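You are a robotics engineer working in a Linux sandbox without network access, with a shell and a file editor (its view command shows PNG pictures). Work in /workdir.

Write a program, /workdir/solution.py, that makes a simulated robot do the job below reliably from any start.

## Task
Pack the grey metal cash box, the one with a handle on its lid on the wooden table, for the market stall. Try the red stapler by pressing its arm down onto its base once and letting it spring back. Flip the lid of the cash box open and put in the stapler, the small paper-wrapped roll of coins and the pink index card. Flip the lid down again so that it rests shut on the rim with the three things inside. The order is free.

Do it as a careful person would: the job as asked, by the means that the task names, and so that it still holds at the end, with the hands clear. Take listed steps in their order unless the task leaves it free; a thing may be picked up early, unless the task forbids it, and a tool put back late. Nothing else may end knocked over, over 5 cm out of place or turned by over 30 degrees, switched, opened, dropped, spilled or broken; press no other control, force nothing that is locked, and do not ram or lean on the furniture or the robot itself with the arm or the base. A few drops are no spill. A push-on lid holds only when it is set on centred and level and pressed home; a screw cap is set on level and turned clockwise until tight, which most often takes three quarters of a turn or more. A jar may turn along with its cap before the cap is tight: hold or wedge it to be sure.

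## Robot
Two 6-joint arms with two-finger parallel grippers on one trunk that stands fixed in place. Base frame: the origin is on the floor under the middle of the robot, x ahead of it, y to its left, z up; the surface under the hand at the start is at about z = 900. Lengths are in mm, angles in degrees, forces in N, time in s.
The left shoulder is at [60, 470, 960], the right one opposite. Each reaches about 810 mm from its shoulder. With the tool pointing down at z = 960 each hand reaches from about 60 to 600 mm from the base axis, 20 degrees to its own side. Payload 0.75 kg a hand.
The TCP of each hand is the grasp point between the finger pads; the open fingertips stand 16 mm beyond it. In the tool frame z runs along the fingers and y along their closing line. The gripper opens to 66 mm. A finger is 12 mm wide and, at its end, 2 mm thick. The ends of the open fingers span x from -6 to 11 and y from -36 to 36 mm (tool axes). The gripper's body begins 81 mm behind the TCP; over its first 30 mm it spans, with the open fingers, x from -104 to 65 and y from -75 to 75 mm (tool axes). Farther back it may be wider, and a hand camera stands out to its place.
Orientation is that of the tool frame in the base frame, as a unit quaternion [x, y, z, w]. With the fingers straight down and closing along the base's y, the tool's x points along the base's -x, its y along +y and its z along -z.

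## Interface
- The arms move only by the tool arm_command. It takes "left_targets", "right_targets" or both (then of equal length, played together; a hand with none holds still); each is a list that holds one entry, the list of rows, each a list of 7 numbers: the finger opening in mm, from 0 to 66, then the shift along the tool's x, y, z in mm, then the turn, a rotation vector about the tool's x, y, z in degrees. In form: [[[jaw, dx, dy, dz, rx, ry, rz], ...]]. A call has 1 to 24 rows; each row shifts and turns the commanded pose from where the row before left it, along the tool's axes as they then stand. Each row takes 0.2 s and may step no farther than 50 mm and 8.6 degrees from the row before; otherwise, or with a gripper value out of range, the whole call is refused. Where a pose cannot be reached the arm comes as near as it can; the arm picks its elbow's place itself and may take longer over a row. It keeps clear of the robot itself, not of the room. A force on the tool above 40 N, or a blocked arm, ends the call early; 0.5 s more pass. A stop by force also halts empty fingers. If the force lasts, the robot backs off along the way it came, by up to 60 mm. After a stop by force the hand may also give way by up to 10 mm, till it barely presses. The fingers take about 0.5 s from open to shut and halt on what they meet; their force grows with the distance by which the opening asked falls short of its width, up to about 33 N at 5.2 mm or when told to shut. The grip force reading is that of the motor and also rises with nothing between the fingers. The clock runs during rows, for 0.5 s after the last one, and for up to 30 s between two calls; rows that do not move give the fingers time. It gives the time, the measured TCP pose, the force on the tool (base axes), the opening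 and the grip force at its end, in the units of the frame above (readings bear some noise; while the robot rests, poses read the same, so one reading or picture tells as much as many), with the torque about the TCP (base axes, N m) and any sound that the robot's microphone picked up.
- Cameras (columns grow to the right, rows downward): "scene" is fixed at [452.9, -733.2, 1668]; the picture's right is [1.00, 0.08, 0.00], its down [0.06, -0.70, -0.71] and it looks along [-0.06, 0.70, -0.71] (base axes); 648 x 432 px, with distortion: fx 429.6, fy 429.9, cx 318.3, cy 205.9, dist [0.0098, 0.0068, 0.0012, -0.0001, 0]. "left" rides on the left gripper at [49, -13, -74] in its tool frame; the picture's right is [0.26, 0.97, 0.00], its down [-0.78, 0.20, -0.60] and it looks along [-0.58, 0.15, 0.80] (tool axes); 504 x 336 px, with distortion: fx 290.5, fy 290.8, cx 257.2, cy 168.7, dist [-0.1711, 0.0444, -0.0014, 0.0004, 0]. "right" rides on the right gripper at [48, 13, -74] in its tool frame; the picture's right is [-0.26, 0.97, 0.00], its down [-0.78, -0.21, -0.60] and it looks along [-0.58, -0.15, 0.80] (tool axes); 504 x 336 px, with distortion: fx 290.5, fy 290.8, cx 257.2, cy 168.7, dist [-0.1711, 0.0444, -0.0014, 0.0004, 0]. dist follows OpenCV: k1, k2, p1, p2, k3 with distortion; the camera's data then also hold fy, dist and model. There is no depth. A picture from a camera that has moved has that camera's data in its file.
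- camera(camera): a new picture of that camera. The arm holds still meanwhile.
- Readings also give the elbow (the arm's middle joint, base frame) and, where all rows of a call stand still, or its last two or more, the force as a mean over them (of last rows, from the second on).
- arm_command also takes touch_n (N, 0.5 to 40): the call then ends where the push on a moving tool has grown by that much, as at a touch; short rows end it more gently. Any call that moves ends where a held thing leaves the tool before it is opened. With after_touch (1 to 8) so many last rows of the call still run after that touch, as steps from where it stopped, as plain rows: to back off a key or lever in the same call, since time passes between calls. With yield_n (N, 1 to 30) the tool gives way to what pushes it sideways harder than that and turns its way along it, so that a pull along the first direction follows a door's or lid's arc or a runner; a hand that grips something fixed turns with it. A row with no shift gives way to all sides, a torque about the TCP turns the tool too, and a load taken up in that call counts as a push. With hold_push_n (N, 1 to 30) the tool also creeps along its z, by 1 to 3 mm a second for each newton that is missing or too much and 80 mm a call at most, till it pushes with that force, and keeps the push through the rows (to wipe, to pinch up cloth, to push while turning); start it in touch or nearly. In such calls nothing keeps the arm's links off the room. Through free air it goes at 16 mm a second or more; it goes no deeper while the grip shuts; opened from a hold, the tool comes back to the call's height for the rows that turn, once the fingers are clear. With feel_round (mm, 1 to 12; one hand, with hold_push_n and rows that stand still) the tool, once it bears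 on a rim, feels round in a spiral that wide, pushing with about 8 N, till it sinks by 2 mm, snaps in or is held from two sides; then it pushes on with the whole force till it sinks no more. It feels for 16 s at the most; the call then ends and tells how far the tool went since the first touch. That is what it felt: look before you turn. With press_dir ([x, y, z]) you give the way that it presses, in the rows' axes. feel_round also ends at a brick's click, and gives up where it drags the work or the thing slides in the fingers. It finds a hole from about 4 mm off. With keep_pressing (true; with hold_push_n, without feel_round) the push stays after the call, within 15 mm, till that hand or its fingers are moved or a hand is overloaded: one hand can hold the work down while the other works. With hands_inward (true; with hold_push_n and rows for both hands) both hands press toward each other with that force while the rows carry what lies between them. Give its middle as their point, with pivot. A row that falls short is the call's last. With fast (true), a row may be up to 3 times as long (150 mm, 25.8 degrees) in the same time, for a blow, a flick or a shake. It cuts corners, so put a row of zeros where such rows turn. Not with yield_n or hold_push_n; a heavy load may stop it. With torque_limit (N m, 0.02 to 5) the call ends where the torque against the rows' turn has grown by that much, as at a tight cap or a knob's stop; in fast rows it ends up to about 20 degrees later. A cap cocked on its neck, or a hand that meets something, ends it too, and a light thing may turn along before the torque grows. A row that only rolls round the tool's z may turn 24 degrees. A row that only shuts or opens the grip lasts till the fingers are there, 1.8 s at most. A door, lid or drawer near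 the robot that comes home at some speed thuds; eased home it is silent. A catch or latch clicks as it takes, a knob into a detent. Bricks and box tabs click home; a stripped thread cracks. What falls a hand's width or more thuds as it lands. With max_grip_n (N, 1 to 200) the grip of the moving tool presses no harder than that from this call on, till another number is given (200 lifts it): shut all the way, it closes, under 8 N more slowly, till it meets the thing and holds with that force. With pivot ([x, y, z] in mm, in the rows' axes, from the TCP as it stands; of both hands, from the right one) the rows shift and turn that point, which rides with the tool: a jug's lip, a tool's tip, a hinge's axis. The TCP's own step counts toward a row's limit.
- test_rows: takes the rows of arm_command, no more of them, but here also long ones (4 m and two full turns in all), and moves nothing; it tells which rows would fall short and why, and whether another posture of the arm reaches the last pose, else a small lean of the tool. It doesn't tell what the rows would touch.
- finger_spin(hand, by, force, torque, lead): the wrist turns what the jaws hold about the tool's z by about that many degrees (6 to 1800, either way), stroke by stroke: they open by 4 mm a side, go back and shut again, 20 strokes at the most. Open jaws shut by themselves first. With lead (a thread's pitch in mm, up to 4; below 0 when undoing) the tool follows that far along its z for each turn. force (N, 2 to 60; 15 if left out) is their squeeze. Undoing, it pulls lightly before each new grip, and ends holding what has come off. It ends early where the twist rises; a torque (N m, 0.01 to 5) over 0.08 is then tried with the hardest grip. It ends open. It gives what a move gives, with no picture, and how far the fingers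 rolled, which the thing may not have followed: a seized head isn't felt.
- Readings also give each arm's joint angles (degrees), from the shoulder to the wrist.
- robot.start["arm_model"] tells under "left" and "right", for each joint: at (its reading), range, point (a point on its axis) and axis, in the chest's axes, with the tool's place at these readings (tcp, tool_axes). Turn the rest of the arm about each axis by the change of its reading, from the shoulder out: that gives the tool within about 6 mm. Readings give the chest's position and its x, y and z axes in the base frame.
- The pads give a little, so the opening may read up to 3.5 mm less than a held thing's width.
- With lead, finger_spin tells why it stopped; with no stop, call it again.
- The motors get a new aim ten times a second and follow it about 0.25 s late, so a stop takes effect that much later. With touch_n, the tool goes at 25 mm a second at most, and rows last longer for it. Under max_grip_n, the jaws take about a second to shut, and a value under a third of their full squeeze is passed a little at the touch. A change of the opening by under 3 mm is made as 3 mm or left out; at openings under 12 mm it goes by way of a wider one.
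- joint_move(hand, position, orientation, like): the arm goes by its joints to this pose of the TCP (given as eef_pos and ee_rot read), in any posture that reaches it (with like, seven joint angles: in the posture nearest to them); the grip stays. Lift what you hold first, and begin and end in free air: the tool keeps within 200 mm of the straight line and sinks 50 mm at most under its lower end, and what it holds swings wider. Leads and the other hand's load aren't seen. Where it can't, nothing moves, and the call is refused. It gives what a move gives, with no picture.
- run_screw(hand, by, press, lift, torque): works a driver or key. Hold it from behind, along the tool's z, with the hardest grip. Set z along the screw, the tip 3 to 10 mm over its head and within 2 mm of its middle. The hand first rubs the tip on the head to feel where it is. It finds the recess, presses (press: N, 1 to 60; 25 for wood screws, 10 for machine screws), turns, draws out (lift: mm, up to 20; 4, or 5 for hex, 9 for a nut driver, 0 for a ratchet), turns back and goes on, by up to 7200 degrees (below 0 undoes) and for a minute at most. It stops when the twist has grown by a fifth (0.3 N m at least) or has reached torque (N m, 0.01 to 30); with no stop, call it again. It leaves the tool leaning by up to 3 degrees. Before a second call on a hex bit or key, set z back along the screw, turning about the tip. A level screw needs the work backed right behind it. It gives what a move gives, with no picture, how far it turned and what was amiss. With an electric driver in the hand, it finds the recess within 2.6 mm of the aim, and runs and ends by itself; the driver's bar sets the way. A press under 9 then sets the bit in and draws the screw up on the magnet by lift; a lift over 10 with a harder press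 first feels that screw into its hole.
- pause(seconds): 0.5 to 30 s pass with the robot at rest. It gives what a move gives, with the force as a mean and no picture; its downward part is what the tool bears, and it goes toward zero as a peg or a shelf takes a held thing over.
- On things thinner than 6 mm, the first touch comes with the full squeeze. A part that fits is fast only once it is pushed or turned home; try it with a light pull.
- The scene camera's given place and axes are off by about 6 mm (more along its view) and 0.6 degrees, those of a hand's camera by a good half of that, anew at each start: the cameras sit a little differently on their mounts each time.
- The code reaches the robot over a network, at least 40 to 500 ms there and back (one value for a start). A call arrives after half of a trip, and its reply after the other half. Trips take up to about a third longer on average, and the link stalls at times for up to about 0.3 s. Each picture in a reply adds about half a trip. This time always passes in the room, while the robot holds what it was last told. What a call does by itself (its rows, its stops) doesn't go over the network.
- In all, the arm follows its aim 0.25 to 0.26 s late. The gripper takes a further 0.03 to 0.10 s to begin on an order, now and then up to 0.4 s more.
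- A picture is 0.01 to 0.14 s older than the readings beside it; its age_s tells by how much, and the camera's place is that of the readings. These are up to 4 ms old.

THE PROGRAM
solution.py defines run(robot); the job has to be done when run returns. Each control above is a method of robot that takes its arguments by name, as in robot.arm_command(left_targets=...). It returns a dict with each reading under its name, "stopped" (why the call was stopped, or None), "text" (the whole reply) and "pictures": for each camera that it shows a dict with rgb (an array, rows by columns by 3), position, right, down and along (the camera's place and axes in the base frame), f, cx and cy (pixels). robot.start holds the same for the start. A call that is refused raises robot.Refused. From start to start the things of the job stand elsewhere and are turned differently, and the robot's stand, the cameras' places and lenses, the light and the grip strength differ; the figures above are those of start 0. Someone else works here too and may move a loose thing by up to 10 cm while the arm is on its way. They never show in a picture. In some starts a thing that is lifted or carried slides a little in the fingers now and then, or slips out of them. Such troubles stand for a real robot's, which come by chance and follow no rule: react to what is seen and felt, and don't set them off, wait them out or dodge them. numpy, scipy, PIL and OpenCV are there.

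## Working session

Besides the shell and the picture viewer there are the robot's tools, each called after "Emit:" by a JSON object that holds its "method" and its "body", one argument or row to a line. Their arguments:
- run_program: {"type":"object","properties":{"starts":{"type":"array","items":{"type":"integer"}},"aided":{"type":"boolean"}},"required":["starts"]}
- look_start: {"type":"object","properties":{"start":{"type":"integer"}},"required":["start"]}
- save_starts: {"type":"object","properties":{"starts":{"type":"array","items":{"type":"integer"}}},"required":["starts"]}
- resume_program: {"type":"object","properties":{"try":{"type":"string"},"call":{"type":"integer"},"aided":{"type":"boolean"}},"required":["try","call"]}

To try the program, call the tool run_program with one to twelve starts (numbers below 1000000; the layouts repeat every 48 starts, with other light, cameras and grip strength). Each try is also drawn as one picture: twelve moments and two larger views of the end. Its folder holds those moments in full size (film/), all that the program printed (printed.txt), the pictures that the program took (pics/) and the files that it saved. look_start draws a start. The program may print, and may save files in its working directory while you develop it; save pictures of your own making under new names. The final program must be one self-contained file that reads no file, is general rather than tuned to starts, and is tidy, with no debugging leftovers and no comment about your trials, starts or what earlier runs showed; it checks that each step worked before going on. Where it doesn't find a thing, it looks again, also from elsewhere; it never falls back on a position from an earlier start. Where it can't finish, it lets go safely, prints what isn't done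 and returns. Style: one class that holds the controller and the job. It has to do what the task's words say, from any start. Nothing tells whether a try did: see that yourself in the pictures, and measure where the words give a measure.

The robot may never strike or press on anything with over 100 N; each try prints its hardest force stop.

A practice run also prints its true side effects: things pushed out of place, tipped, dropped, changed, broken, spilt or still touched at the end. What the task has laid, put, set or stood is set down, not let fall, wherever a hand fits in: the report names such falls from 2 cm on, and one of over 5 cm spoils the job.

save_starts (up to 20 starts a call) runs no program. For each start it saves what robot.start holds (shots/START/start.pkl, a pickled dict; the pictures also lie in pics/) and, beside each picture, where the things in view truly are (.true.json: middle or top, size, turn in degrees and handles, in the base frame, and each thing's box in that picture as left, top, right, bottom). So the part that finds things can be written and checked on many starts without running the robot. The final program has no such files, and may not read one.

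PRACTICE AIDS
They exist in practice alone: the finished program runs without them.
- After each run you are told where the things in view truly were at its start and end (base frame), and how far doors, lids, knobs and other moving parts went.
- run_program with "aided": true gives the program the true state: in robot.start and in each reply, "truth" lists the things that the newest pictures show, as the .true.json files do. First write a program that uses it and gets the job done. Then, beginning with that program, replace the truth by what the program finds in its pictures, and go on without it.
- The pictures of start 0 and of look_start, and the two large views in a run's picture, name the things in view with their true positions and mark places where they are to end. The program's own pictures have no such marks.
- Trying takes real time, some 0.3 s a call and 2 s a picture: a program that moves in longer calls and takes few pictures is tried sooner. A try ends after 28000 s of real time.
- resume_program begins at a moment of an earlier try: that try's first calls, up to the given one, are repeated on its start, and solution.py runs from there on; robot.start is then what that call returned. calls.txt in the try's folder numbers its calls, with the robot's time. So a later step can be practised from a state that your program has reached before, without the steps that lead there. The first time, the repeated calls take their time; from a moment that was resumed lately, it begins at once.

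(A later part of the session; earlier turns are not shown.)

```bash
cd /workdir; grep -n "PRESS\b" solution.py; sed -n 882,1320p solution.py
```

```text
38:BOX, STAPLER, COINS, CARD, STAMP, PRESS = "cash box", "stapler", "coin roll", "index card", "stamp", "badge press"
288:            PRESS: thing(colour="red", sure=0.25, parts=[rounded_outline(60, 55, 18)], probes=press_probes, period=1,
567:        reach = {CARD: 90, COINS: 90, PRESS: 0}.get(name, 48)
894:                 ("wall", (near + (500 if self.things[PRESS].found else 385), 1400), (-1200, 1200), (400, 1800)),
1311:        self.discover(PRESS, views, 3)
1814:        blocks = [block for block in self.blocks(0) if block[0] in (STAMP, PRESS)]
    # -------------------------------------------------------------- planning
    # A recipe turns a batch of trial values into slacks and a dislike. A slack under 0
    # rules a trial out, unless nothing else is left; from 1 on it is comfortable.

    def blocks(self, lid, without=()):
        """Boxes that the arms keep clear of: name, pose and half sizes."""
        near, far = (self.edge, self.edge) if self.edge else (280, 400)
        fixed = [("table", (near, 1400), (-1200, 1200), (400, TABLE)),
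                 ("stand", (-500, 195), (-700, 700), (400, 835)),
                 ("tray", (near + 190, 1400), (self.tray_side, 1200), (400, TABLE + 28)),
                 ("scales", (near + 20, 1400), (-1200, self.right_end), (400, TABLE + 22)),
                 ("binder", (near + 385, 1400), (self.tray_side, 1200), (400, 1800)),
                 ("wall", (near + (500 if self.things[PRESS].found else 385), 1400), (-1200, 1200), (400, 1800)),
                 ("shelves", (near + 150, 1400), (self.left_end, 1200), (400, 2000))]
        fixed += [("arm base", (0, 120), (y - 60, y + 60), (400, 1010)) for y in (470, -470)]
        if not self.edge:
            fixed.append(("unseen", (near, 1400), (-1200, 1200), (400, TABLE + 150)))
        blocks = [(name, shift(*np.mean(spans, 1)), np.ptp(spans, axis=1) / 2) for name, *spans in fixed]
        for name, thing in self.things.items():
            if thing.found and name not in without:
                pose = self.pose_of(name)
                blocks += [(name, pose @ shift(*middle), half) for middle, half in thing.blocks]
                if name == BOX:
                    blocks.append(("floor", pose, (119, 78, BOX_FLOOR)))
                    blocks += [(other, pose @ inside @ shift(*middle), half)
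                               for other, inside in self.packed.items() for middle, half in self.things[other].blocks]
                    pose = pose @ hinged(lid)
                    blocks += [("lid", pose @ shift(*middle), half) for middle, half in LID_BLOCKS]
        return [block for block in blocks if block[0] not in without]

    @contextmanager
    def supposing(self, place):
        """Plan as if the box stood at another place."""
        true_place, self.state[self.slots[BOX]] = self.place_of(BOX), place
        try:
            yield
        finally:
            self.state[self.slots[BOX]] = true_place

    def load_balls(self, arm, least_radius):
        """The balls of what the arm carries, in the tool's frame."""
        if arm.load is None:
            return np.zeros((0, 4))
        balls = self.things[arm.load].balls
        return np.c_[apply(arm.grip, balls[:, :3]), balls[:, 3].clip(least_radius)]

    @staticmethod
    def distances(points, pose, half):
        """How far points lie outside a box (below 0: inside)."""
        to_box = inverse(pose).astype(np.float32)
        local = to_box[:3, :3] @ points.reshape(-1, 3).T
        local += to_box[:3, 3:]
        np.abs(local, out=local)
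        local -= np.float32(half)[:, None]
        inside = np.minimum(local.max(0), 0)
        np.maximum(local, 0, out=local)
        return (inside + np.sqrt(np.einsum("ij,ij->j", local, local))).reshape(points.shape[:-1])

    def gaps(self, arm, joints, jaw, blocks, touch=None, load=np.zeros((0, 4))):
        """The least room around the arm, beyond a margin that grows away from the fingertips.

        touch tells, by a block's name, up to how many mm from their tips the fingers may touch it.
        """
        balls = self.hand_balls(jaw)
        centres, radii = self.arm_balls(arm, joints, np.vstack([balls, load]))
        depths = np.r_[TIP - balls[:, Z], np.full(len(radii) - len(balls), 300)]
        depths[len(balls):len(balls) + len(load)] = 45
        radii = radii + np.interp(depths, [0, 110, 300], [1, 5, 12])
        self.swept.append((centres, radii))
        trials = np.moveaxis(centres.astype(np.float32), (-2, -3), (0, 1)).reshape(len(radii), joints.shape[-2], -1, 3)
        trials, radii = np.ascontiguousarray(trials), np.float32(radii)[:, None]
        middles = trials.mean(2)
        reaches = np.sqrt(np.square(trials - middles[:, :, None]).sum(-1).max(2)) + radii
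        rooms = np.full(trials.shape[:-1], AMPLE, np.float32)
        for name, pose, half in blocks:
            near = self.distances(middles, pose, half) < reaches + AMPLE
            near &= depths[:, None] >= (touch or {}).get(name, 0)
            rooms[near] = np.minimum(rooms[near], self.distances(trials[near], pose, half) - (radii * near)[near, None])
        return rooms.min(0).T.reshape(joints.shape[:-1])

    def slacks(self, arm, poses, jaw, blocks, touch=None):
        """Slacks of a run of tool poses: joint ranges, joint jumps and room."""
        joints = self.joints_for(arm, poses)
        inside = np.minimum(joints - JOINT_LOW, JOINT_HIGH - joints) / JOINT_EASE
        jumps = (70 - abs(np.diff(joints, axis=-2))) / 25
        near = inside.min((-2, -1)) > -1
        room = np.full(len(joints), -2.0)
        if near.any():
            room[near] = self.gaps(arm, joints[near], jaw, blocks, touch).min(-1) / 10
        return [inside.min(-2), jumps.min((-2, -1), initial=1), room]

    def thing_slack(self, name, poses, blocks, margin=0.0):
        """Slack of the room around a thing that is moved through poses, apart from what it lies on."""
        balls = self.things[name].balls
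        centres = apply(poses, balls[:, :3]).astype(np.float32)
        self.swept.append((centres, balls[:, 3] + margin))
        rooms = [(self.distances(centres, pose, half) - balls[:, 3] - margin).min((-2, -1))
                 for block, pose, half in blocks if block not in ("table", "floor", "stand", CARD)]
        return np.min(rooms + [np.full(centres.shape[:-3], 12)], 0) / 12

    def optimise(self, recipe, bounds, count=500):
        """Breed the best values within bounds. The plan also holds the balls that its motions sweep."""
        low, high = np.array(bounds, float).T
        values = self.random.uniform(low, high, (3 * count, len(low)))
        for spread in np.geomspace(0.3, 0.012, 7 + len(low)):
            self.swept = []
            slacks, dislike = recipe(*values.T)
            slacks = np.hstack([np.reshape(slack, (len(values), -1)) for slack in slacks])
            penalties = np.clip(1 - slacks, 0, 1) ** 2 + 8 * np.maximum(0.25 - slacks, 0) + 3 * (slacks < 0)
            costs = penalties.sum(1) + dislike
            order = np.argsort(costs)[:count // 20]
            plan = SimpleNamespace(values=values[order[0]], cost=costs[order[0]], slack=slacks[order[0]].min())
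            values = np.repeat(values[order], 20, axis=0)
            changed, crossed = self.random.random((2, *values.shape)) < [[[min(3 / len(low), 0.5)]], [[0.15]]]
            changed[::20] = crossed[::20] = False
            values = np.where(crossed, self.random.permutation(values), values)
            values = (values + changed * self.random.normal(size=values.shape) * spread * (high - low)).clip(low, high)
        self.swept = []
        recipe(*plan.values[:, None])
        plan.swept = [np.c_[centres.reshape(-1, 3), np.resize(radii, centres.size // 3)]
                      for centres, radii in self.swept]
        return plan

    def plans(self, recipe, bounds):
        """The best plan of each arm that has one, for a recipe that takes the arm first."""
        plans = []
        for arm in self.arms.values():
            plans.append(self.optimise(partial(recipe, arm), bounds))
            plans[-1].arm = arm
        return [plan for plan in plans if plan.slack >= self.least_slack]

    def best(self, plans, complaint="there is no way"):
        """The best of some plans. If none will do, later ones may give up a part of the margins."""
        plans = [plan for plan in plans if plan.slack >= self.least_slack]
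        if not plans:
            self.least_slack = max(self.least_slack - 0.15, -0.45)
            raise Setback(complaint)
        return min(plans, key=lambda plan: plan.cost)

    @staticmethod
    def least_cost(plans):
        return min((plan.cost for plan in plans), default=np.inf)

    # --------------------------------------------------------------- looking

    def picture(self, name):
        return self.make_view(name, self.robot.camera(camera=name)["pictures"][name])

    def in_sight(self, view, cameras, points):
        """Which points a camera would show, neither behind an arm nor behind the things."""
        seen = apply(inverse(cameras), points)
        pixels = self.pixels(view, seen).reshape(-1, len(points), 2)
        shown = (self.sample(view.hidden, pixels, 1) < 0.1).reshape(seen.shape[:-1])
        for name, pose, half in self.blocks(self.lid):
            outside = self.distances(points, pose, half) > 10
            if name == BOX or name == "lid" or name in self.things and outside.all():
                eyes = apply(inverse(pose), cameras[..., None, :3, 3])
                rays = apply(inverse(pose), points) - eyes + 1e-6
                hits = np.stack([(-np.array(half) - eyes) / rays, (half - eyes) / rays])
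                enter, leave = hits.min(0).max(-1), hits.max(0).min(-1)
                shown &= (enter > leave) | (enter > 0.97) | (leave < 0)
        return shown

    def share_in_sight(self, view, name):
        return self.in_sight(view, self.camera_pose(view), self.spots(name)).mean()

    def plan_look(self, arm, points, distance, near=None, azimuths=(-180, 180), tilts=(0, 45)):
        """Joints for a picture of points, from about a distance and if possible close to given joints."""
        near = self.true_joints(arm) if near is None else near
        middle, blocks = points.mean(0), self.blocks(self.lid)
        mount = arm.sight.mount @ motion(self.state[self.slots[arm.name, "mount"]])

        def cameras(azimuth, tilt, roll, away, nod):
            return shift(*middle) @ aimed(azimuth, tilt, roll) @ shift(z=-away) @ turn(X, nod)

        def recipe(*values):
            tools = cameras(*values) @ inverse(mount)
            missed = 1 - self.in_sight(arm.sight, cameras(*values), points).mean(-1)
            detour = np.square((self.joints_for(arm, tools) - near) / [40, 40, 40, 70, 70, 120]).sum(-1)
            return (self.slacks(arm, tools[:, None], OPEN, blocks),
                    8 * missed + 0.3 * detour + 3 * np.log(values[3] / distance) ** 2)

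        bounds = [azimuths, tilts, (-270, 270), (0.7 * distance, 2.2 * distance), (-22, 8)]
        plan = self.optimise(recipe, bounds, 300)
        plan.arm, plan.joints = arm, self.joints_for(arm, cameras(*plan.values) @ inverse(mount))
        return plan

    def look(self, *plans):
        """Carry out the best of some planned looks."""
        plan = self.best(plans, "there is no place to look from")
        self.take_turn(plan.arm)
        self.set_jaw(plan.arm, OPEN)
        self.travel(plan.arm, plan.joints)
        return self.picture(plan.arm.name)

    def observe(self, view, wanted=None):
        """Bring the estimate up to date with a picture. Tells whether the wanted thing shows in it."""
        for key, slots in self.slots.items():
            drift = 1.0 if key in self.things else 0.04 if key[1] == "offset" else 0
            self.covariance[slots, slots] += (3 * drift if key == wanted else drift) ** 2
        shown = wanted is not None and self.track(wanted, view, 0)
        for name in (*PACKED, BOX):
            if name != wanted and self.things[name].found and self.share_in_sight(view, name) > 0.3:
                self.track(name, view, 0.15)
        self.refine([view], self.thing_samples)
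        if shown and wanted == BOX:
            self.scene = self.picture("scene")
        return shown

    def values_at(self, view, points, colour):
        """A colour map's values at rows of points, masked where they are hidden."""
        pixels = self.pixels(view, apply(inverse(self.camera_pose(view)), points))
        return np.ma.array(self.sample(view.maps[colour], pixels), mask=self.sample(view.hidden, pixels, 1) > 0.1)

    def lid_shows_shut(self, view):
        """A shut lid is plain grey, and its handle is the one line on it."""
        xs, ys = np.arange(-104.0, 105, 2), np.arange(-68.0, 69)
        points = apply(self.pose_of(BOX), grid(xs, ys[:, None], LID_TOP + 3.5))
        light = self.values_at(view, points, "light")
        lines = abs(light[6:-6] - (light[:-12] + light[12:]) / 2)
        handle, rest = lines[abs(ys[6:-6]) < 11][:, abs(xs) < 38].max(0), lines[:, abs(xs) > 60].max(0)
        if min(handle.count(), rest.count()) < 8:
            raise Setback("the top of the cash box is hidden")
        return np.ma.median(handle) > 1.5 * np.ma.median(rest) and self.values_at(view, points, "cool").mean() > 0.92

    def fit_with_lid(self, view, angle):
        """Suppose the lid at an angle, and tell how well the box then fits a picture."""
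        self.lid = angle
        return self.match_grid(BOX, view, self.place_of(BOX), (129, 129), 3, np.linspace(-24, 24, 17))[1].max()

    def inspect(self, arm=None):
        """Look at the box from above, and see whether its lid is open. Gives the picture."""
        inside = [(x, y, z) for x in np.linspace(-100, 100, 7) for y, z in ((-50, 25), (0, 25), (50, 25), (0, 85))]
        points = np.vstack([apply(self.pose_of(BOX), np.array(inside)), self.spots(BOX)])
        lid = self.lid
        try:
            for distance in (340, 420, 290):
                self.lid = LID_OPEN
                view = self.look(*(self.plan_look(each, points, distance, tilts=(0, 30))
                                   for each in ([arm] if arm else self.arms.values())))
                self.lid = max((0.0, LID_OPEN), key=partial(self.fit_with_lid, view))
                if (shown := self.observe(view, BOX)) and self.lid_shows_shut(view) == (self.lid == 0):
                    lid = self.lid
                    break
        finally:
            self.lid = lid
        if not shown:
            self.rediscover(BOX)
            raise Setback("the cash box was not where it had been")
        return view

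    def find(self, arm, name, near=None):
        """Have a close look at a thing, and search for it if it is gone. Gives the picture."""
        if self.things[name].found:
            for distance in (340, 420) if name == BOX else (190, 330):
                view = self.look(self.plan_look(arm, self.spots(name), distance, near))
                if self.observe(view, name):
                    return view
        self.rediscover(name)
        raise Setback(f"the {name} was not where it had been")

    def check_unmoved(self, name, planned):
        if abs(self.place_of(name) - planned).max() > 15:
            raise Setback(f"the {name} has been moved")

    def likeness(self, first, second):
        """How well the box's lines agree in two pictures of the scene camera: 1 if fully, about 0 if not at all."""
        corners = self.pixels(first, apply(inverse(self.camera_pose(first)), self.spots(BOX))).astype(np.int32)
        inside = cv2.fillConvexPoly(np.zeros_like(first.hidden), cv2.convexHull(corners), 1.0) > 0
        inside &= cv2.dilate(first.hidden + second.hidden, np.ones((9, 9), np.uint8)) < 0.1
        slopes = np.array([np.gradient(cv2.GaussianBlur(view.maps["light"], (0, 0), 1.2)) for view in (first, second)])
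        slopes = np.tanh(slopes[..., inside] / 0.05).reshape(2, 2 * inside.sum())
        products = slopes @ slopes.T + 30
        return products[0, 1] / np.sqrt(products[0, 0] * products[1, 1])

    def follow_box(self):
        """Notice by the scene camera if the box has been moved. From close up, a hand's camera shows too little."""
        before, self.scene = self.scene, self.picture("scene")
        if self.likeness(before, self.scene) < 0.42:
            places, scores = self.match_grid(BOX, self.scene, self.place_of(BOX), (99, 99), 3, np.linspace(-36, 36, 25))
            self.believe(BOX, places[np.unravel_index(scores.argmax(), scores.shape)], 15)
            raise Setback("the cash box has been moved")

    def check_in_place(self, arm, name):
        """See that a thing has stayed where it was, although the hand's camera may take in only a part of it."""
        planned, view = self.place_of(name), self.picture(arm.name)
        shown = self.observe(view, name if name != BOX and self.share_in_sight(view, name) > 0.8 else None)
        if name == BOX:
            self.follow_box()
        self.check_unmoved(name, planned)
        if not shown and name != BOX:
            probes = np.array(self.things[name].probes)
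            seen = self.in_sight(view, self.camera_pose(view), apply(self.pose_of(name), probes[:, :3]))
            most = seen @ np.maximum(0.8 * probes[:, 3], -0.2 * probes[:, 3]) / probes[:, 3].clip(0).sum()
            score = self.match_grid(name, view, self.place_of(name), (9, 9), 1.5, np.arange(-6, 7, 3))[1].max()
            if most > 0.2 and score < (self.things[name].plain - 0.13) * most:
                raise Setback(f"the {name} does not show where it was")

    def prepare(self, arm, name, poses):
        """Look at a thing, go to the first of the poses that a function gives, and look again. Gives the poses."""
        planned = self.place_of(name)
        self.find(arm, name, self.joints_for(arm, poses()[0]))
        self.check_unmoved(name, planned)
        self.travel(arm, self.joints_for(arm, poses()[0]))
        self.settle(arm)
        self.check_in_place(arm, name)
        return poses()

    def scan(self):
        """Pictures of the whole front of the table, from somewhat different places each time."""
        for hand, middles in (("left", (310, 90)), ("right", (-420, -230, -40))):
            for middle in middles:
                points = np.array([(x, middle + y, TABLE + 20) for x in np.linspace(290, 690 - abs(middle) / 3, 6)
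                                   for y in np.linspace(-170, 170, 6)])
                points += self.random.normal(0, 10, 3)
                yield self.look(self.plan_look(self.arms[hand], points, 380, tilts=(0, 35)))

    def locate(self, name, views):
        self.discover(name, views)
        for view in views if self.things[name].found else []:
            self.track(name, view)

    def rediscover(self, name):
        self.things[name].found = False
        views = []
        for view in self.scan():
            self.observe(view)
            views.append(view)
        views.append(self.picture("scene"))
        self.locate(name, views)
        if not self.things[name].found:
            raise Setback(f"the {name} is nowhere to be seen")
        if name == STAPLER:
            self.find_nose(views)

    def red_within(self, view):
        """By how many pixels the stapler's outline in a picture is more than half red."""
        pose = inverse(self.camera_pose(view)) @ self.pose_of(STAPLER)
        outline, mask = self.outline_of(view, pose, self.things[STAPLER].parts[0], 2), np.zeros_like(view.hidden)
        if outline is not None:
            cv2.fillPoly(mask, [np.round(16 * outline[1]).astype(np.int32)], 1.0, shift=4)
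        return (mask * (view.maps["red"] - 0.5) * (1 - view.hidden)).sum()

    def find_nose(self, views):
        """Fit the stapler to pictures both ways round, and keep the way that fills its outlines better."""
        state, covariance, states, fills = self.state, self.covariance, [], []
        for spin in (0, 180):
            self.state, self.covariance = state.copy(), covariance.copy()
            self.believe(STAPLER, self.place_of(STAPLER) + [0, 0, spin], 5)
            self.refine(views, self.thing_samples)
            states.append(self.state)
            fills.append([self.red_within(view) for view in views])
        gain = np.diff(fills, axis=0) / (np.abs(fills).sum(0) + 50)
        self.state, self.covariance = states[int(gain.sum() > 0)], covariance

    def edge_rises(self, view, xs, ys):
        """How plainly the table's wood begins at each x. From in front, the board's lower edge is what shows."""
        eye = self.camera_pose(view)[:3, 3]
        xs = np.arange(xs[0] - 3, xs[-1] + 20.5)
        pixels = self.level_pixels(view, xs - BOARD * np.maximum(xs - eye[X], 0) / (eye[Z] - TABLE + BOARD), ys, TABLE)
        light, clear = self.sample(view.maps["light"], pixels), self.sample(view.hidden, pixels, 1) < 0.1
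        colour = np.max([self.sample(view.maps[name], pixels) for name in ("pink", "red", "orange", "grey")], 0)
        wood = clear & (light > -0.3) & (light < 0.6) & (colour < 0.4)
        usable = [clear[i] & wood[i + 6:i + 24].all(0) for i in range(len(xs) - 23)]
        return np.array([max(np.percentile((light[i + 6] - light[i])[columns], 40), 0) if columns.sum() > 12 else 0
                         for i, columns in enumerate(usable)])

    def measure_edge(self, views, xs, ys):
        """Find the table's front edge within a range, where the pictures agree on it."""
        rises = sum(np.tanh(self.edge_rises(view, xs, ys)) for view in views)
        peak = np.convolve(rises, np.ones(7), "same").argmax()
        if rises[peak] < 0.1:
            raise Setback("the table's edge does not show")
        self.edge = np.average(xs, weights=rises ** 2 * (abs(xs - xs[peak]) < 7))

    def measure_tray(self, views):
        """Find how far to the left of the box the bare table goes, up to the next machine's tray."""
        nearest = apply(self.pose_of(BOX), self.things[BOX].parts[0])[:, Y].max() + 25
        xs, ys = self.edge + np.arange(215.0, 330, 5), nearest + np.arange(0.0, 120, 2)
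        bare = np.zeros(len(ys), bool)
        for view in views:
            pixels = self.level_pixels(view, xs, ys, TABLE)
            bare |= (self.sample(np.maximum(view.maps["cool"], view.hidden), pixels, 1) < 0.3).mean(0) > 0.7
        self.tray_side = ys[bare].max(initial=nearest)

    def front_vote(self, view):
        """Above 0 if the box's y points to its front: the seam has the lip in its middle there, and no hinges."""
        eye = (inverse(self.pose_of(BOX)) @ self.camera_pose(view))[:3, 3]
        side, elevation = np.sign(eye[Y]), bearing(eye[Z] - HINGE_Z, abs(eye[Y]) + HINGE_Y)
        strip = self.pose_of(BOX) @ turn(Z, 90 - 90 * side) @ shift(0, -HINGE_Y, HINGE_Z + 1) @ turn(X, elevation)
        xs, zs = np.arange(-106.0, 107, 2), np.arange(-7.0, 8)
        light = self.values_at(view, apply(strip, grid(xs, 0, zs[:, None])), "light")
        if elevation > 76 or light.count() < 0.75 * light.size:
            return 0.0
        light = light - light.mean(0)
        unlike = abs(light - np.ma.median(light, 1)[:, None]).mean(0)
        lip, hinges = np.ma.median(unlike[abs(xs) < 31]), np.ma.median(unlike[abs(abs(xs) - 69) < 17])
        return side * (lip - hinges) / (lip + hinges + 1e-6)

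    def find_front(self, views):
        """Turn the box's frame so that its y points to the side with the lip."""
        for _ in range(4):
            votes = sum(map(self.front_vote, views))
            if abs(votes) > 0.9:
                self.state[self.slots[BOX][2]] += 180 * (votes < 0)
                return
            yaw = self.place_of(BOX)[2]
            wall = np.array([(x, 88, z) for x in np.linspace(-105, 105, 7) for z in (44, 64)])
            views = views + [self.look(*(
                self.plan_look(arm, apply(self.pose_of(BOX), wall * [1, side, 1]), 300, None,
                               (yaw - 90 * side - 35, yaw - 90 * side + 35), (35, 65))
                for arm in self.arms.values() for side in (1, -1)))]
            self.observe(views[-1], BOX)
        raise Setback("the front of the cash box cannot be told from its back")

    def survey(self):
        """Find the things and the table's edge, and the errors of the arms and cameras along with them."""
        views = [self.picture("scene"), *self.scan()]
        for arm in self.arms.values():
            self.fit_fingers(arm, views)
        for name in (CARD, STAPLER, COINS, BOX):
            self.locate(name, views)
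        self.refine(views, self.thing_samples)
        if self.things[STAPLER].found:
            self.find_nose(views)
        if self.things[CARD].found:
            self.left_end = self.place_of(CARD)[Y] + 70
        self.measure_edge(views, np.arange(230.0, 450), np.arange(-450, self.left_end - 20, 4.0))
        self.discover(STAMP, views, 1)
        self.discover(PRESS, views, 3)
        if self.things[STAMP].found:
            self.right_end = min(self.place_of(STAMP)[Y] - 105, -440)
        if not self.things[BOX].found:
            raise Setback("the cash box is nowhere to be seen")
        self.measure_tray(views)
        self.find_front(views)
        self.box_home = self.place_of(BOX)

    # ------------------------------------------------------ stapler and coins
```

```bash
cd /workdir; sed -n 60,365p solution.py
```

```text
PULL_ANGLES = np.array([LID_OPEN, LID_OPEN, 88, 70])
LOWERING_MARKS = [(68, 160, 3), (50, 159, -1), (30, 160, -3), (15, 162, -3), (5.5, 164, -3),
                  (4.5, 204, -3), (3, 225, 16)]


def turn(axis, degrees):
    """Rotation about a coordinate axis."""
    angle = np.radians(degrees)
    i, j = (axis + 1) % 3, (axis + 2) % 3
    pose = np.zeros(np.shape(angle) + (4, 4))
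    pose[..., 3, 3] = pose[..., axis, axis] = 1
    pose[..., i, i] = pose[..., j, j] = np.cos(angle)
    pose[..., j, i] = np.sin(angle)
    pose[..., i, j] = -np.sin(angle)
    return pose


def shift(x=0.0, y=0.0, z=0.0):
    """Translation."""
    pose = np.zeros(np.broadcast(x, y, z).shape + (4, 4)) + np.eye(4)
    pose[..., X, 3], pose[..., Y, 3], pose[..., Z, 3] = x, y, z
    return pose


def motion(step):
    """Pose of a step given as a translation followed by a rotation vector."""
    step = np.asarray(step, float)
    pose = shift(step[..., 0], step[..., 1], step[..., 2])
    pose[..., :3, :3] = Rotation.from_rotvec(np.radians(step[..., 3:])).as_matrix()
    return pose


def step_between(first, second):
    """The step, in the axes of the first pose, that leads to the second."""
    change = inverse(first) @ second
    return np.r_[change[:3, 3], np.degrees(Rotation.from_matrix(change[:3, :3]).as_rotvec())]


def inverse(pose):
    result = np.zeros_like(pose)
    result[..., :3, :3] = np.swapaxes(pose[..., :3, :3], -1, -2)
    result[..., :3, 3:] = -result[..., :3, :3] @ pose[..., :3, 3:]
    result[..., 3, 3] = 1
    return result


def apply(pose, points):
    return points @ np.swapaxes(pose[..., :3, :3], -1, -2) + pose[..., None, :3, 3]


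def aimed(azimuth, tilt, roll):
    """Tool orientation: tilted from straight down toward an azimuth, then rolled."""
    return turn(Z, azimuth) @ turn(Y, 180 - tilt) @ turn(Z, roll)


def lying(x, y, yaw, height=0.0):
    """Pose of a thing that lies on the table."""
    return shift(x, y, TABLE + height) @ turn(Z, yaw)


def place_in(pose):
    """The x, y and yaw of a pose."""
    return np.array([pose[X, 3], pose[Y, 3], bearing(pose[Y, X], pose[X, X])])


def downward(pitch, roll, flip):
    """Tool orientation near straight down, closing along y, and turned end for end where flip is over a half."""
    return turn(X, roll) @ turn(Y, 180 + pitch) @ turn(Z, 180 * np.round(flip))


def sidelong(azimuth, dip, flip):
    """Tool orientation that dips below the level, with one finger over the other."""
    return aimed(azimuth, 90 - dip, 180 * np.round(flip) - 90)


def tips(back=0.0, aside=0.0):
    """The TCP as seen from between the fingertips, drawn back and moved along the closing line."""
    return shift(-2.8, aside, -TIP - back)


def stacked(*poses):
    return np.stack(np.broadcast_arrays(*poses), -3)


def grid(x, y, z):
    """Points whose coordinates are broadcast against each other."""
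    return np.stack(np.broadcast_arrays(x, y, z), -1).astype(float)


def columns(*values):
    """Trial values, made ready to be combined with the marks of a motion."""
    return [np.asarray(value)[..., None] for value in values]


def hinged(angle):
    """Turns points of the box's frame along with its lid."""
    return shift(0, HINGE_Y, HINGE_Z) @ turn(X, angle) @ shift(0, -HINGE_Y, -HINGE_Z)


def wrapped(degrees, period=360):
    return (degrees + period / 2) % period - period / 2


def bearing(y, x):
    return np.degrees(np.arctan2(y, x))


def rounded_outline(half_x, half_y, z, radius=8.0):
    """Corner points of a level rectangle with rounded corners."""
    angles = np.radians(np.arange(4)[:, None] * 90 + [0, 45, 90])
    x = np.array([[1], [-1], [-1], [1]]) * (half_x - radius) + radius * np.cos(angles)
    y = np.array([[1], [1], [-1], [-1]]) * (half_y - radius) + radius * np.sin(angles)
    return np.stack([x.ravel(), y.ravel(), np.full(12, float(z))], -1)


def border_probes(half_x, half_y, z, gap, spacing):
    """Probes (x, y, z, weight) just inside and just outside a level rectangle."""
    probes = []
    for sign in (1, -1):
        for offset, weight in ((-gap, 1), (gap, -1)):
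            for x in np.linspace(gap - half_x, half_x - gap, int(2 * half_x / spacing) + 2)[1:-1]:
                probes.append((x, sign * (half_y + offset), z, weight))
            for y in np.linspace(gap - half_y, half_y - gap, int(2 * half_y / spacing) + 2)[1:-1]:
                probes.append((sign * (half_x + offset), y, z, weight))
    return probes


def line_probes(half_x, half_y, z):
    """Probes (x, y, z, weight) on a level rectangle: 1 where it runs along x, -1 where along y."""
    xs, ys = (np.linspace(-half, half, int(half / 6) + 2)[1:-1] for half in (half_x, half_y))
    return [probe for sign in (1, -1)
            for probe in [(x, sign * half_y, z, 1) for x in xs] + [(sign * half_x, y, z, -1) for y in ys]]


class Setback(Exception):
    """A step did not work out; the reason is its message."""


class CashBoxPacker:
    """Controls the two arms, one at a time, and does the job with them."""

    def __init__(self, robot):
        self.robot = robot
        self.random = np.random.default_rng(0)
        self.things = self.build_things()
        self.arms = {name: SimpleNamespace(name=name, shoulder=np.array([60.0, y, 960.0]), jaw=OPEN, load=None,
                                           heading=np.ones(6), bias=np.zeros((2, 6)))
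                     for name, y in (("left", 470), ("right", -470))}
        self.wood = {}
        self.heard = ""
        self.tries = Counter()
        self.pressed = False
        self.packed = {}
        self.lid = 0.0
        self.latched = True
        self.stroke, self.lean = 119, 4
        self.box_home = np.zeros(3)
        self.swept = []
        self.least_slack = 0.0
        self.edge = None
        self.left_end, self.right_end = 170.0, -440.0
        self.tray_side = -1200.0
        self.start_estimate()
        self.note(robot.start)
        for arm in self.arms.values():
            arm.home = arm.read
            arm.sight = self.make_view(arm.name, robot.start["pictures"][arm.name])
        self.scene = self.make_view("scene", robot.start["pictures"]["scene"])

    # ---------------------------------------------------------------- shapes

    @staticmethod
    def build_things():
        """What the things look like. One shows where it matches by sure; it has moved only if it does so by plain."""
        body = np.vstack([rounded_outline(119.2, 78.2, 0.5), rounded_outline(125, 84, 52.5)])
        lid = np.vstack([rounded_outline(125 - inset, 84 - inset, z)
                         for inset, z in ((0, 53), (2, 74), (7, 77), (18, 81.5))])
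        stations = ((-70, 15.8, 27.6, 39.5), (-40, 17.2, 33.3, 47.2), (0, 17.5, 36.3, 54.5),
                    (40, 17.6, 44.9, 57.1), (66, 14.7, 45.9, 55.4))
        cap = np.array([(x, side * y, z) for x, w, low, top in stations for side in (1, -1)
                        for y, z in ((w, low), (w, top - 6), (w - 3, top - 2), (w - 9, top))])
        cap_probes = [(x, y, z, weight) for x, z in ((-55, 38), (-30, 44), (0, 48), (25, 51), (50, 51))
                      for y, weight in ((-7, 1), (7, 1), (-31, -1), (31, -1))]
        cap_probes += [(-62, 0, 38, 2), (-84, 0, 38, -2), (59, 0, 51, 2), (80, 0, 51, -2)]
        around = np.radians(np.arange(0, 360, 30))
        roll = np.array([(x, 12.5 * np.sin(a), 12.5 + 12.5 * np.cos(a)) for x in (-35, 35) for a in around])
        band_probes = [(side * x, y, z, weight) for side in (1, -1)
                       for y, z in ((-9.5, 20.5), (-5, 24), (0, 24), (5, 24), (9.5, 20.5))
                       for x, weight in ((28.5, 1), (19, -0.5), (38, -0.3))]
        band_probes += [(x, y, 20.5, -0.5) for x in (-28.5, 28.5) for y in (-22, 22)]
        stamp = np.vstack([rounded_outline(31, 16, 1), rounded_outline(16, 16, 78)])
        stamp_probes = [(x, 0, 18, 1) for x in (-24, -15, 15, 24)] + [(0, 0, 35, 1), (0, 0, 50, 1)]
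        stamp_probes += [(8 * np.sin(a), 8 * np.cos(a), 62, 1) for a in around[::2]]
        stamp_probes += [(48 * np.sin(a), 34 * np.cos(a), z, -0.5) for a in around for z in (8, 62)]
        press_probes = [(x, y, 18, 1) for x in (-52, -42) for y in (-44, -22, 0, 22, 44)]
        press_probes += [(x, y, 18, 1) for x in (-25, 0) for y in (-44, 44)]
        press_probes += [(-76, y, 18, -1) for y in (-40, 0, 40)]
        press_probes += [(x, y, 18, -1) for x in (-50, -25) for y in (-68, 68)]
        foot_probes = border_probes(121, 80, 12, 6, 22)
        open_lid_probes = [(side * x, y, z, weight) for side in (1, -1)
                           for y, z in ((-102, 90), (-114, 135), (-126, 180)) for x, weight in ((117, 1), (135, -1))]

        walls = [((0, y, 27), (124, 5, 26)) for y in (-79, 79)]
        walls += [((x, 0, 27), (5, 83, 26)) for x in (-120, 120)]
        stapler_balls = [(x, 0, z, 19) for x, top in ((-57, 22), (-20, 33), (20, 38), (57, 38)) for z in (19, top)]
        card_balls = [(x, y, 1, 1) for x in np.linspace(-63, 63, 5) for y in (-37, 0, 37)]
        box_balls = [(x, y, 30, 16) for x, y, _, inside in border_probes(125, 84, 0, 8, 22) if inside > 0]
        roll_balls = [(x, 0, 12.5, 12.5) for x in (-24, 0, 24)]

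        def thing(balls=(), period=180, blur=3.0, zone=((440, -30), (180, 560)), **looks):
            return SimpleNamespace(balls=np.array(balls), period=period, blur=blur, zone=zone, found=False, **looks)

        return {
            CARD: thing(colour="pink", sure=0.4, plain=0.45, parts=[rounded_outline(63.5, 38, 1, 0.1)],
                        probes=border_probes(63.5, 38, 1, 4, 14),
                        blocks=[((0, 0, 0.5), (63.5, 38, 0.5))], balls=card_balls),
            STAPLER: thing(colour="red", sure=0.45, plain=0.8, parts=[cap], probes=cap_probes, period=360, blur=5.0,
                           blocks=[((0, 0, 28.5), (75, 19, 28.5))], balls=stapler_balls),
            BOX: thing(colour="cool", sure=0.3, plain=0.33, parts=[body, lid], zone=((540, -100), (220, 290)),
                       blocks=walls, balls=box_balls + [(x, y, 30, 16) for x in (-117, 117) for y in (-76, 76)],
                       probes={0: foot_probes + border_probes(122, 81, 74, 5, 22),
                               LID_OPEN: foot_probes + border_probes(125, 84, 52, 5, 22) + open_lid_probes},
                       lines={0: line_probes(125, 84, 53) + line_probes(122, 81, 75) + line_probes(48, 3, 85),
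                              LID_OPEN: line_probes(124, 83, 53) + [(x, -129, 218, 1) for x in range(-108, 109, 24)]}),
            COINS: thing(colour="orange", sure=0.35, plain=0.6, parts=[roll], probes=band_probes, blur=1.0,
                         blocks=[((0, 0, 12.5), (35, 13, 12.5))], balls=roll_balls),
            STAMP: thing(colour="brown", sure=0.3, parts=[stamp], probes=stamp_probes, zone=((400, -380), (120, 300)),
                         blocks=[((0, 0, 43), (36, 36, 42))]),
            PRESS: thing(colour="red", sure=0.25, parts=[rounded_outline(60, 55, 18)], probes=press_probes, period=1,
                         zone=((755, -300), (90, 300)),
                         blocks=[((60, 0, 15), (125, 60, 15)), ((90, 0, 250), (120, 50, 250))]),
        }

    @staticmethod
    def hand_balls(jaw):
        """Balls (x, y, z, radius) in the tool's frame that fill the gripper and the wrist."""
        balls = []
        for z, half_width, thickness in ((14.5, 5.5, 3), (8, 7, 5), (0, 9, 8), (-10, 12, 12), (-22, 16, 17),
                                         (-36, 22, 23), (-52, 28, 28), (-68, 22, 26)):
            radius = thickness / 2
            middle = np.interp(z, [-12, 16], [0, 2.8])
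            balls += [(middle + x * (half_width - radius), y * (jaw / 2 + radius), z, radius)
                      for x in (-1, 1) for y in (-1, 1)]
        balls += [(x, y, -91, 18) for x in (-8, 8) for y in (-62, -37, -12, 12, 37, 62)]
        balls += [(50, -13, -84, 17), (50, 13, -84, 17), (-50, 0, -124, 22), (-84, -13, -118, 25),
                  (-84, 13, -118, 25), (0, 0, -128, 36), (0, 0, -164, 42), (0, 0, -HAND, 48)]
        return np.array(balls)

    # ------------------------------------------------------------ kinematics

    @staticmethod
    def links(arm, joints):
        """Frames at the shoulder, the elbow, the wrist (before and after its pitch) and the TCP."""
        waist, shoulder, elbow, roll, pitch, spin = np.moveaxis(joints, -1, 0)
        upper = shift(*arm.shoulder) @ turn(Z, waist) @ turn(Y, shoulder + CRANK)
        fore = upper @ shift(z=UPPER_ARM) @ turn(Y, elbow - CRANK)
        wrist = fore @ shift(z=FOREARM) @ turn(Z, roll)
        hand = wrist @ turn(Y, pitch)
        return upper, fore, wrist, hand, hand @ shift(z=HAND) @ turn(Z, spin)

    def tool_at(self, arm, joints):
        return self.links(arm, joints)[-1]

    @staticmethod
    def joints_for(arm, pose):
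        """Joint angles for a tool pose. Out of reach, the elbow's angle sinks below its range."""
        wrist = pose[..., :3, 3] - HAND * pose[..., :3, Z] - arm.shoulder
        waist = bearing(wrist[..., Y], wrist[..., X])
        distance = np.linalg.norm(wrist, axis=-1)
        cosine = (distance ** 2 - UPPER_ARM ** 2 - FOREARM ** 2) / (2 * UPPER_ARM * FOREARM)
        bend = np.arccos(np.clip(cosine, -1, 1))
        rise = (bearing(np.hypot(wrist[..., X], wrist[..., Y]), wrist[..., Z])
                - bearing(FOREARM * np.sin(bend), UPPER_ARM + FOREARM * np.cos(bend)))
        bend = np.degrees(bend)
        rest = turn(Y, -rise - bend) @ turn(Z, -waist) @ pose
        beyond = np.maximum(distance - UPPER_ARM - FOREARM, 0)
        return np.stack([waist, rise - CRANK, bend + CRANK - beyond / 2, bearing(rest[..., Y, Z], rest[..., X, Z]),
                         np.degrees(np.arccos(np.clip(rest[..., Z, Z], -1, 1))),
                         bearing(rest[..., Z, Y], -rest[..., Z, X])], -1)

    def weight_torques(self, arm, joints):
        """Rough torque (N m) of the arm's own weight about each joint."""
        upper, fore, wrist, hand, _ = self.links(arm, joints)
        masses = np.array([0.8, 0.8, 0.25, 0.8])
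        centres = np.array([(frame @ shift(z=z))[:3, 3]
                            for frame, z in ((upper, UPPER_ARM / 2), (fore, FOREARM / 2), (wrist, 0), (hand, 85))])
        torques = np.zeros(6)
        for joint, (frame, axis) in enumerate(((upper, Y), (fore, Y), (wrist, Z), (wrist, Y))):
            moment = masses[joint:] @ np.cross(centres[joint:] - frame[:3, 3], [0, 0, -9.81e-3])
            torques[joint + 1] = moment @ frame[:3, axis]
        return torques

    def joint_errors(self, arm, torques, state):
        """How far the joints truly stand from their readings: an offset and a sag under weight."""
        return state[..., self.slots[arm.name, "offset"]] + state[..., self.slots[arm.name, "sag"]] * torques

    def arm_balls(self, arm, joints, balls):
        """Centres and radii of the hand's balls and of some along the forearm."""
        _, fore, _, _, tool = self.links(arm, joints)
        along = np.array([(0, 0, z) for z in np.linspace(0, FOREARM, 7)[:-1]])
        centres = np.concatenate([apply(tool, balls[:, :3]), apply(fore, along)], -2)
        return centres, np.r_[balls[:, 3], np.full(len(along), 48.0)]

    # ---------------------------------------------------------------- seeing
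    # One Gaussian estimate holds the places of the things together with the errors of the
    # joints and of the cameras' mounts. Every picture refines it by the things' outlines.
```

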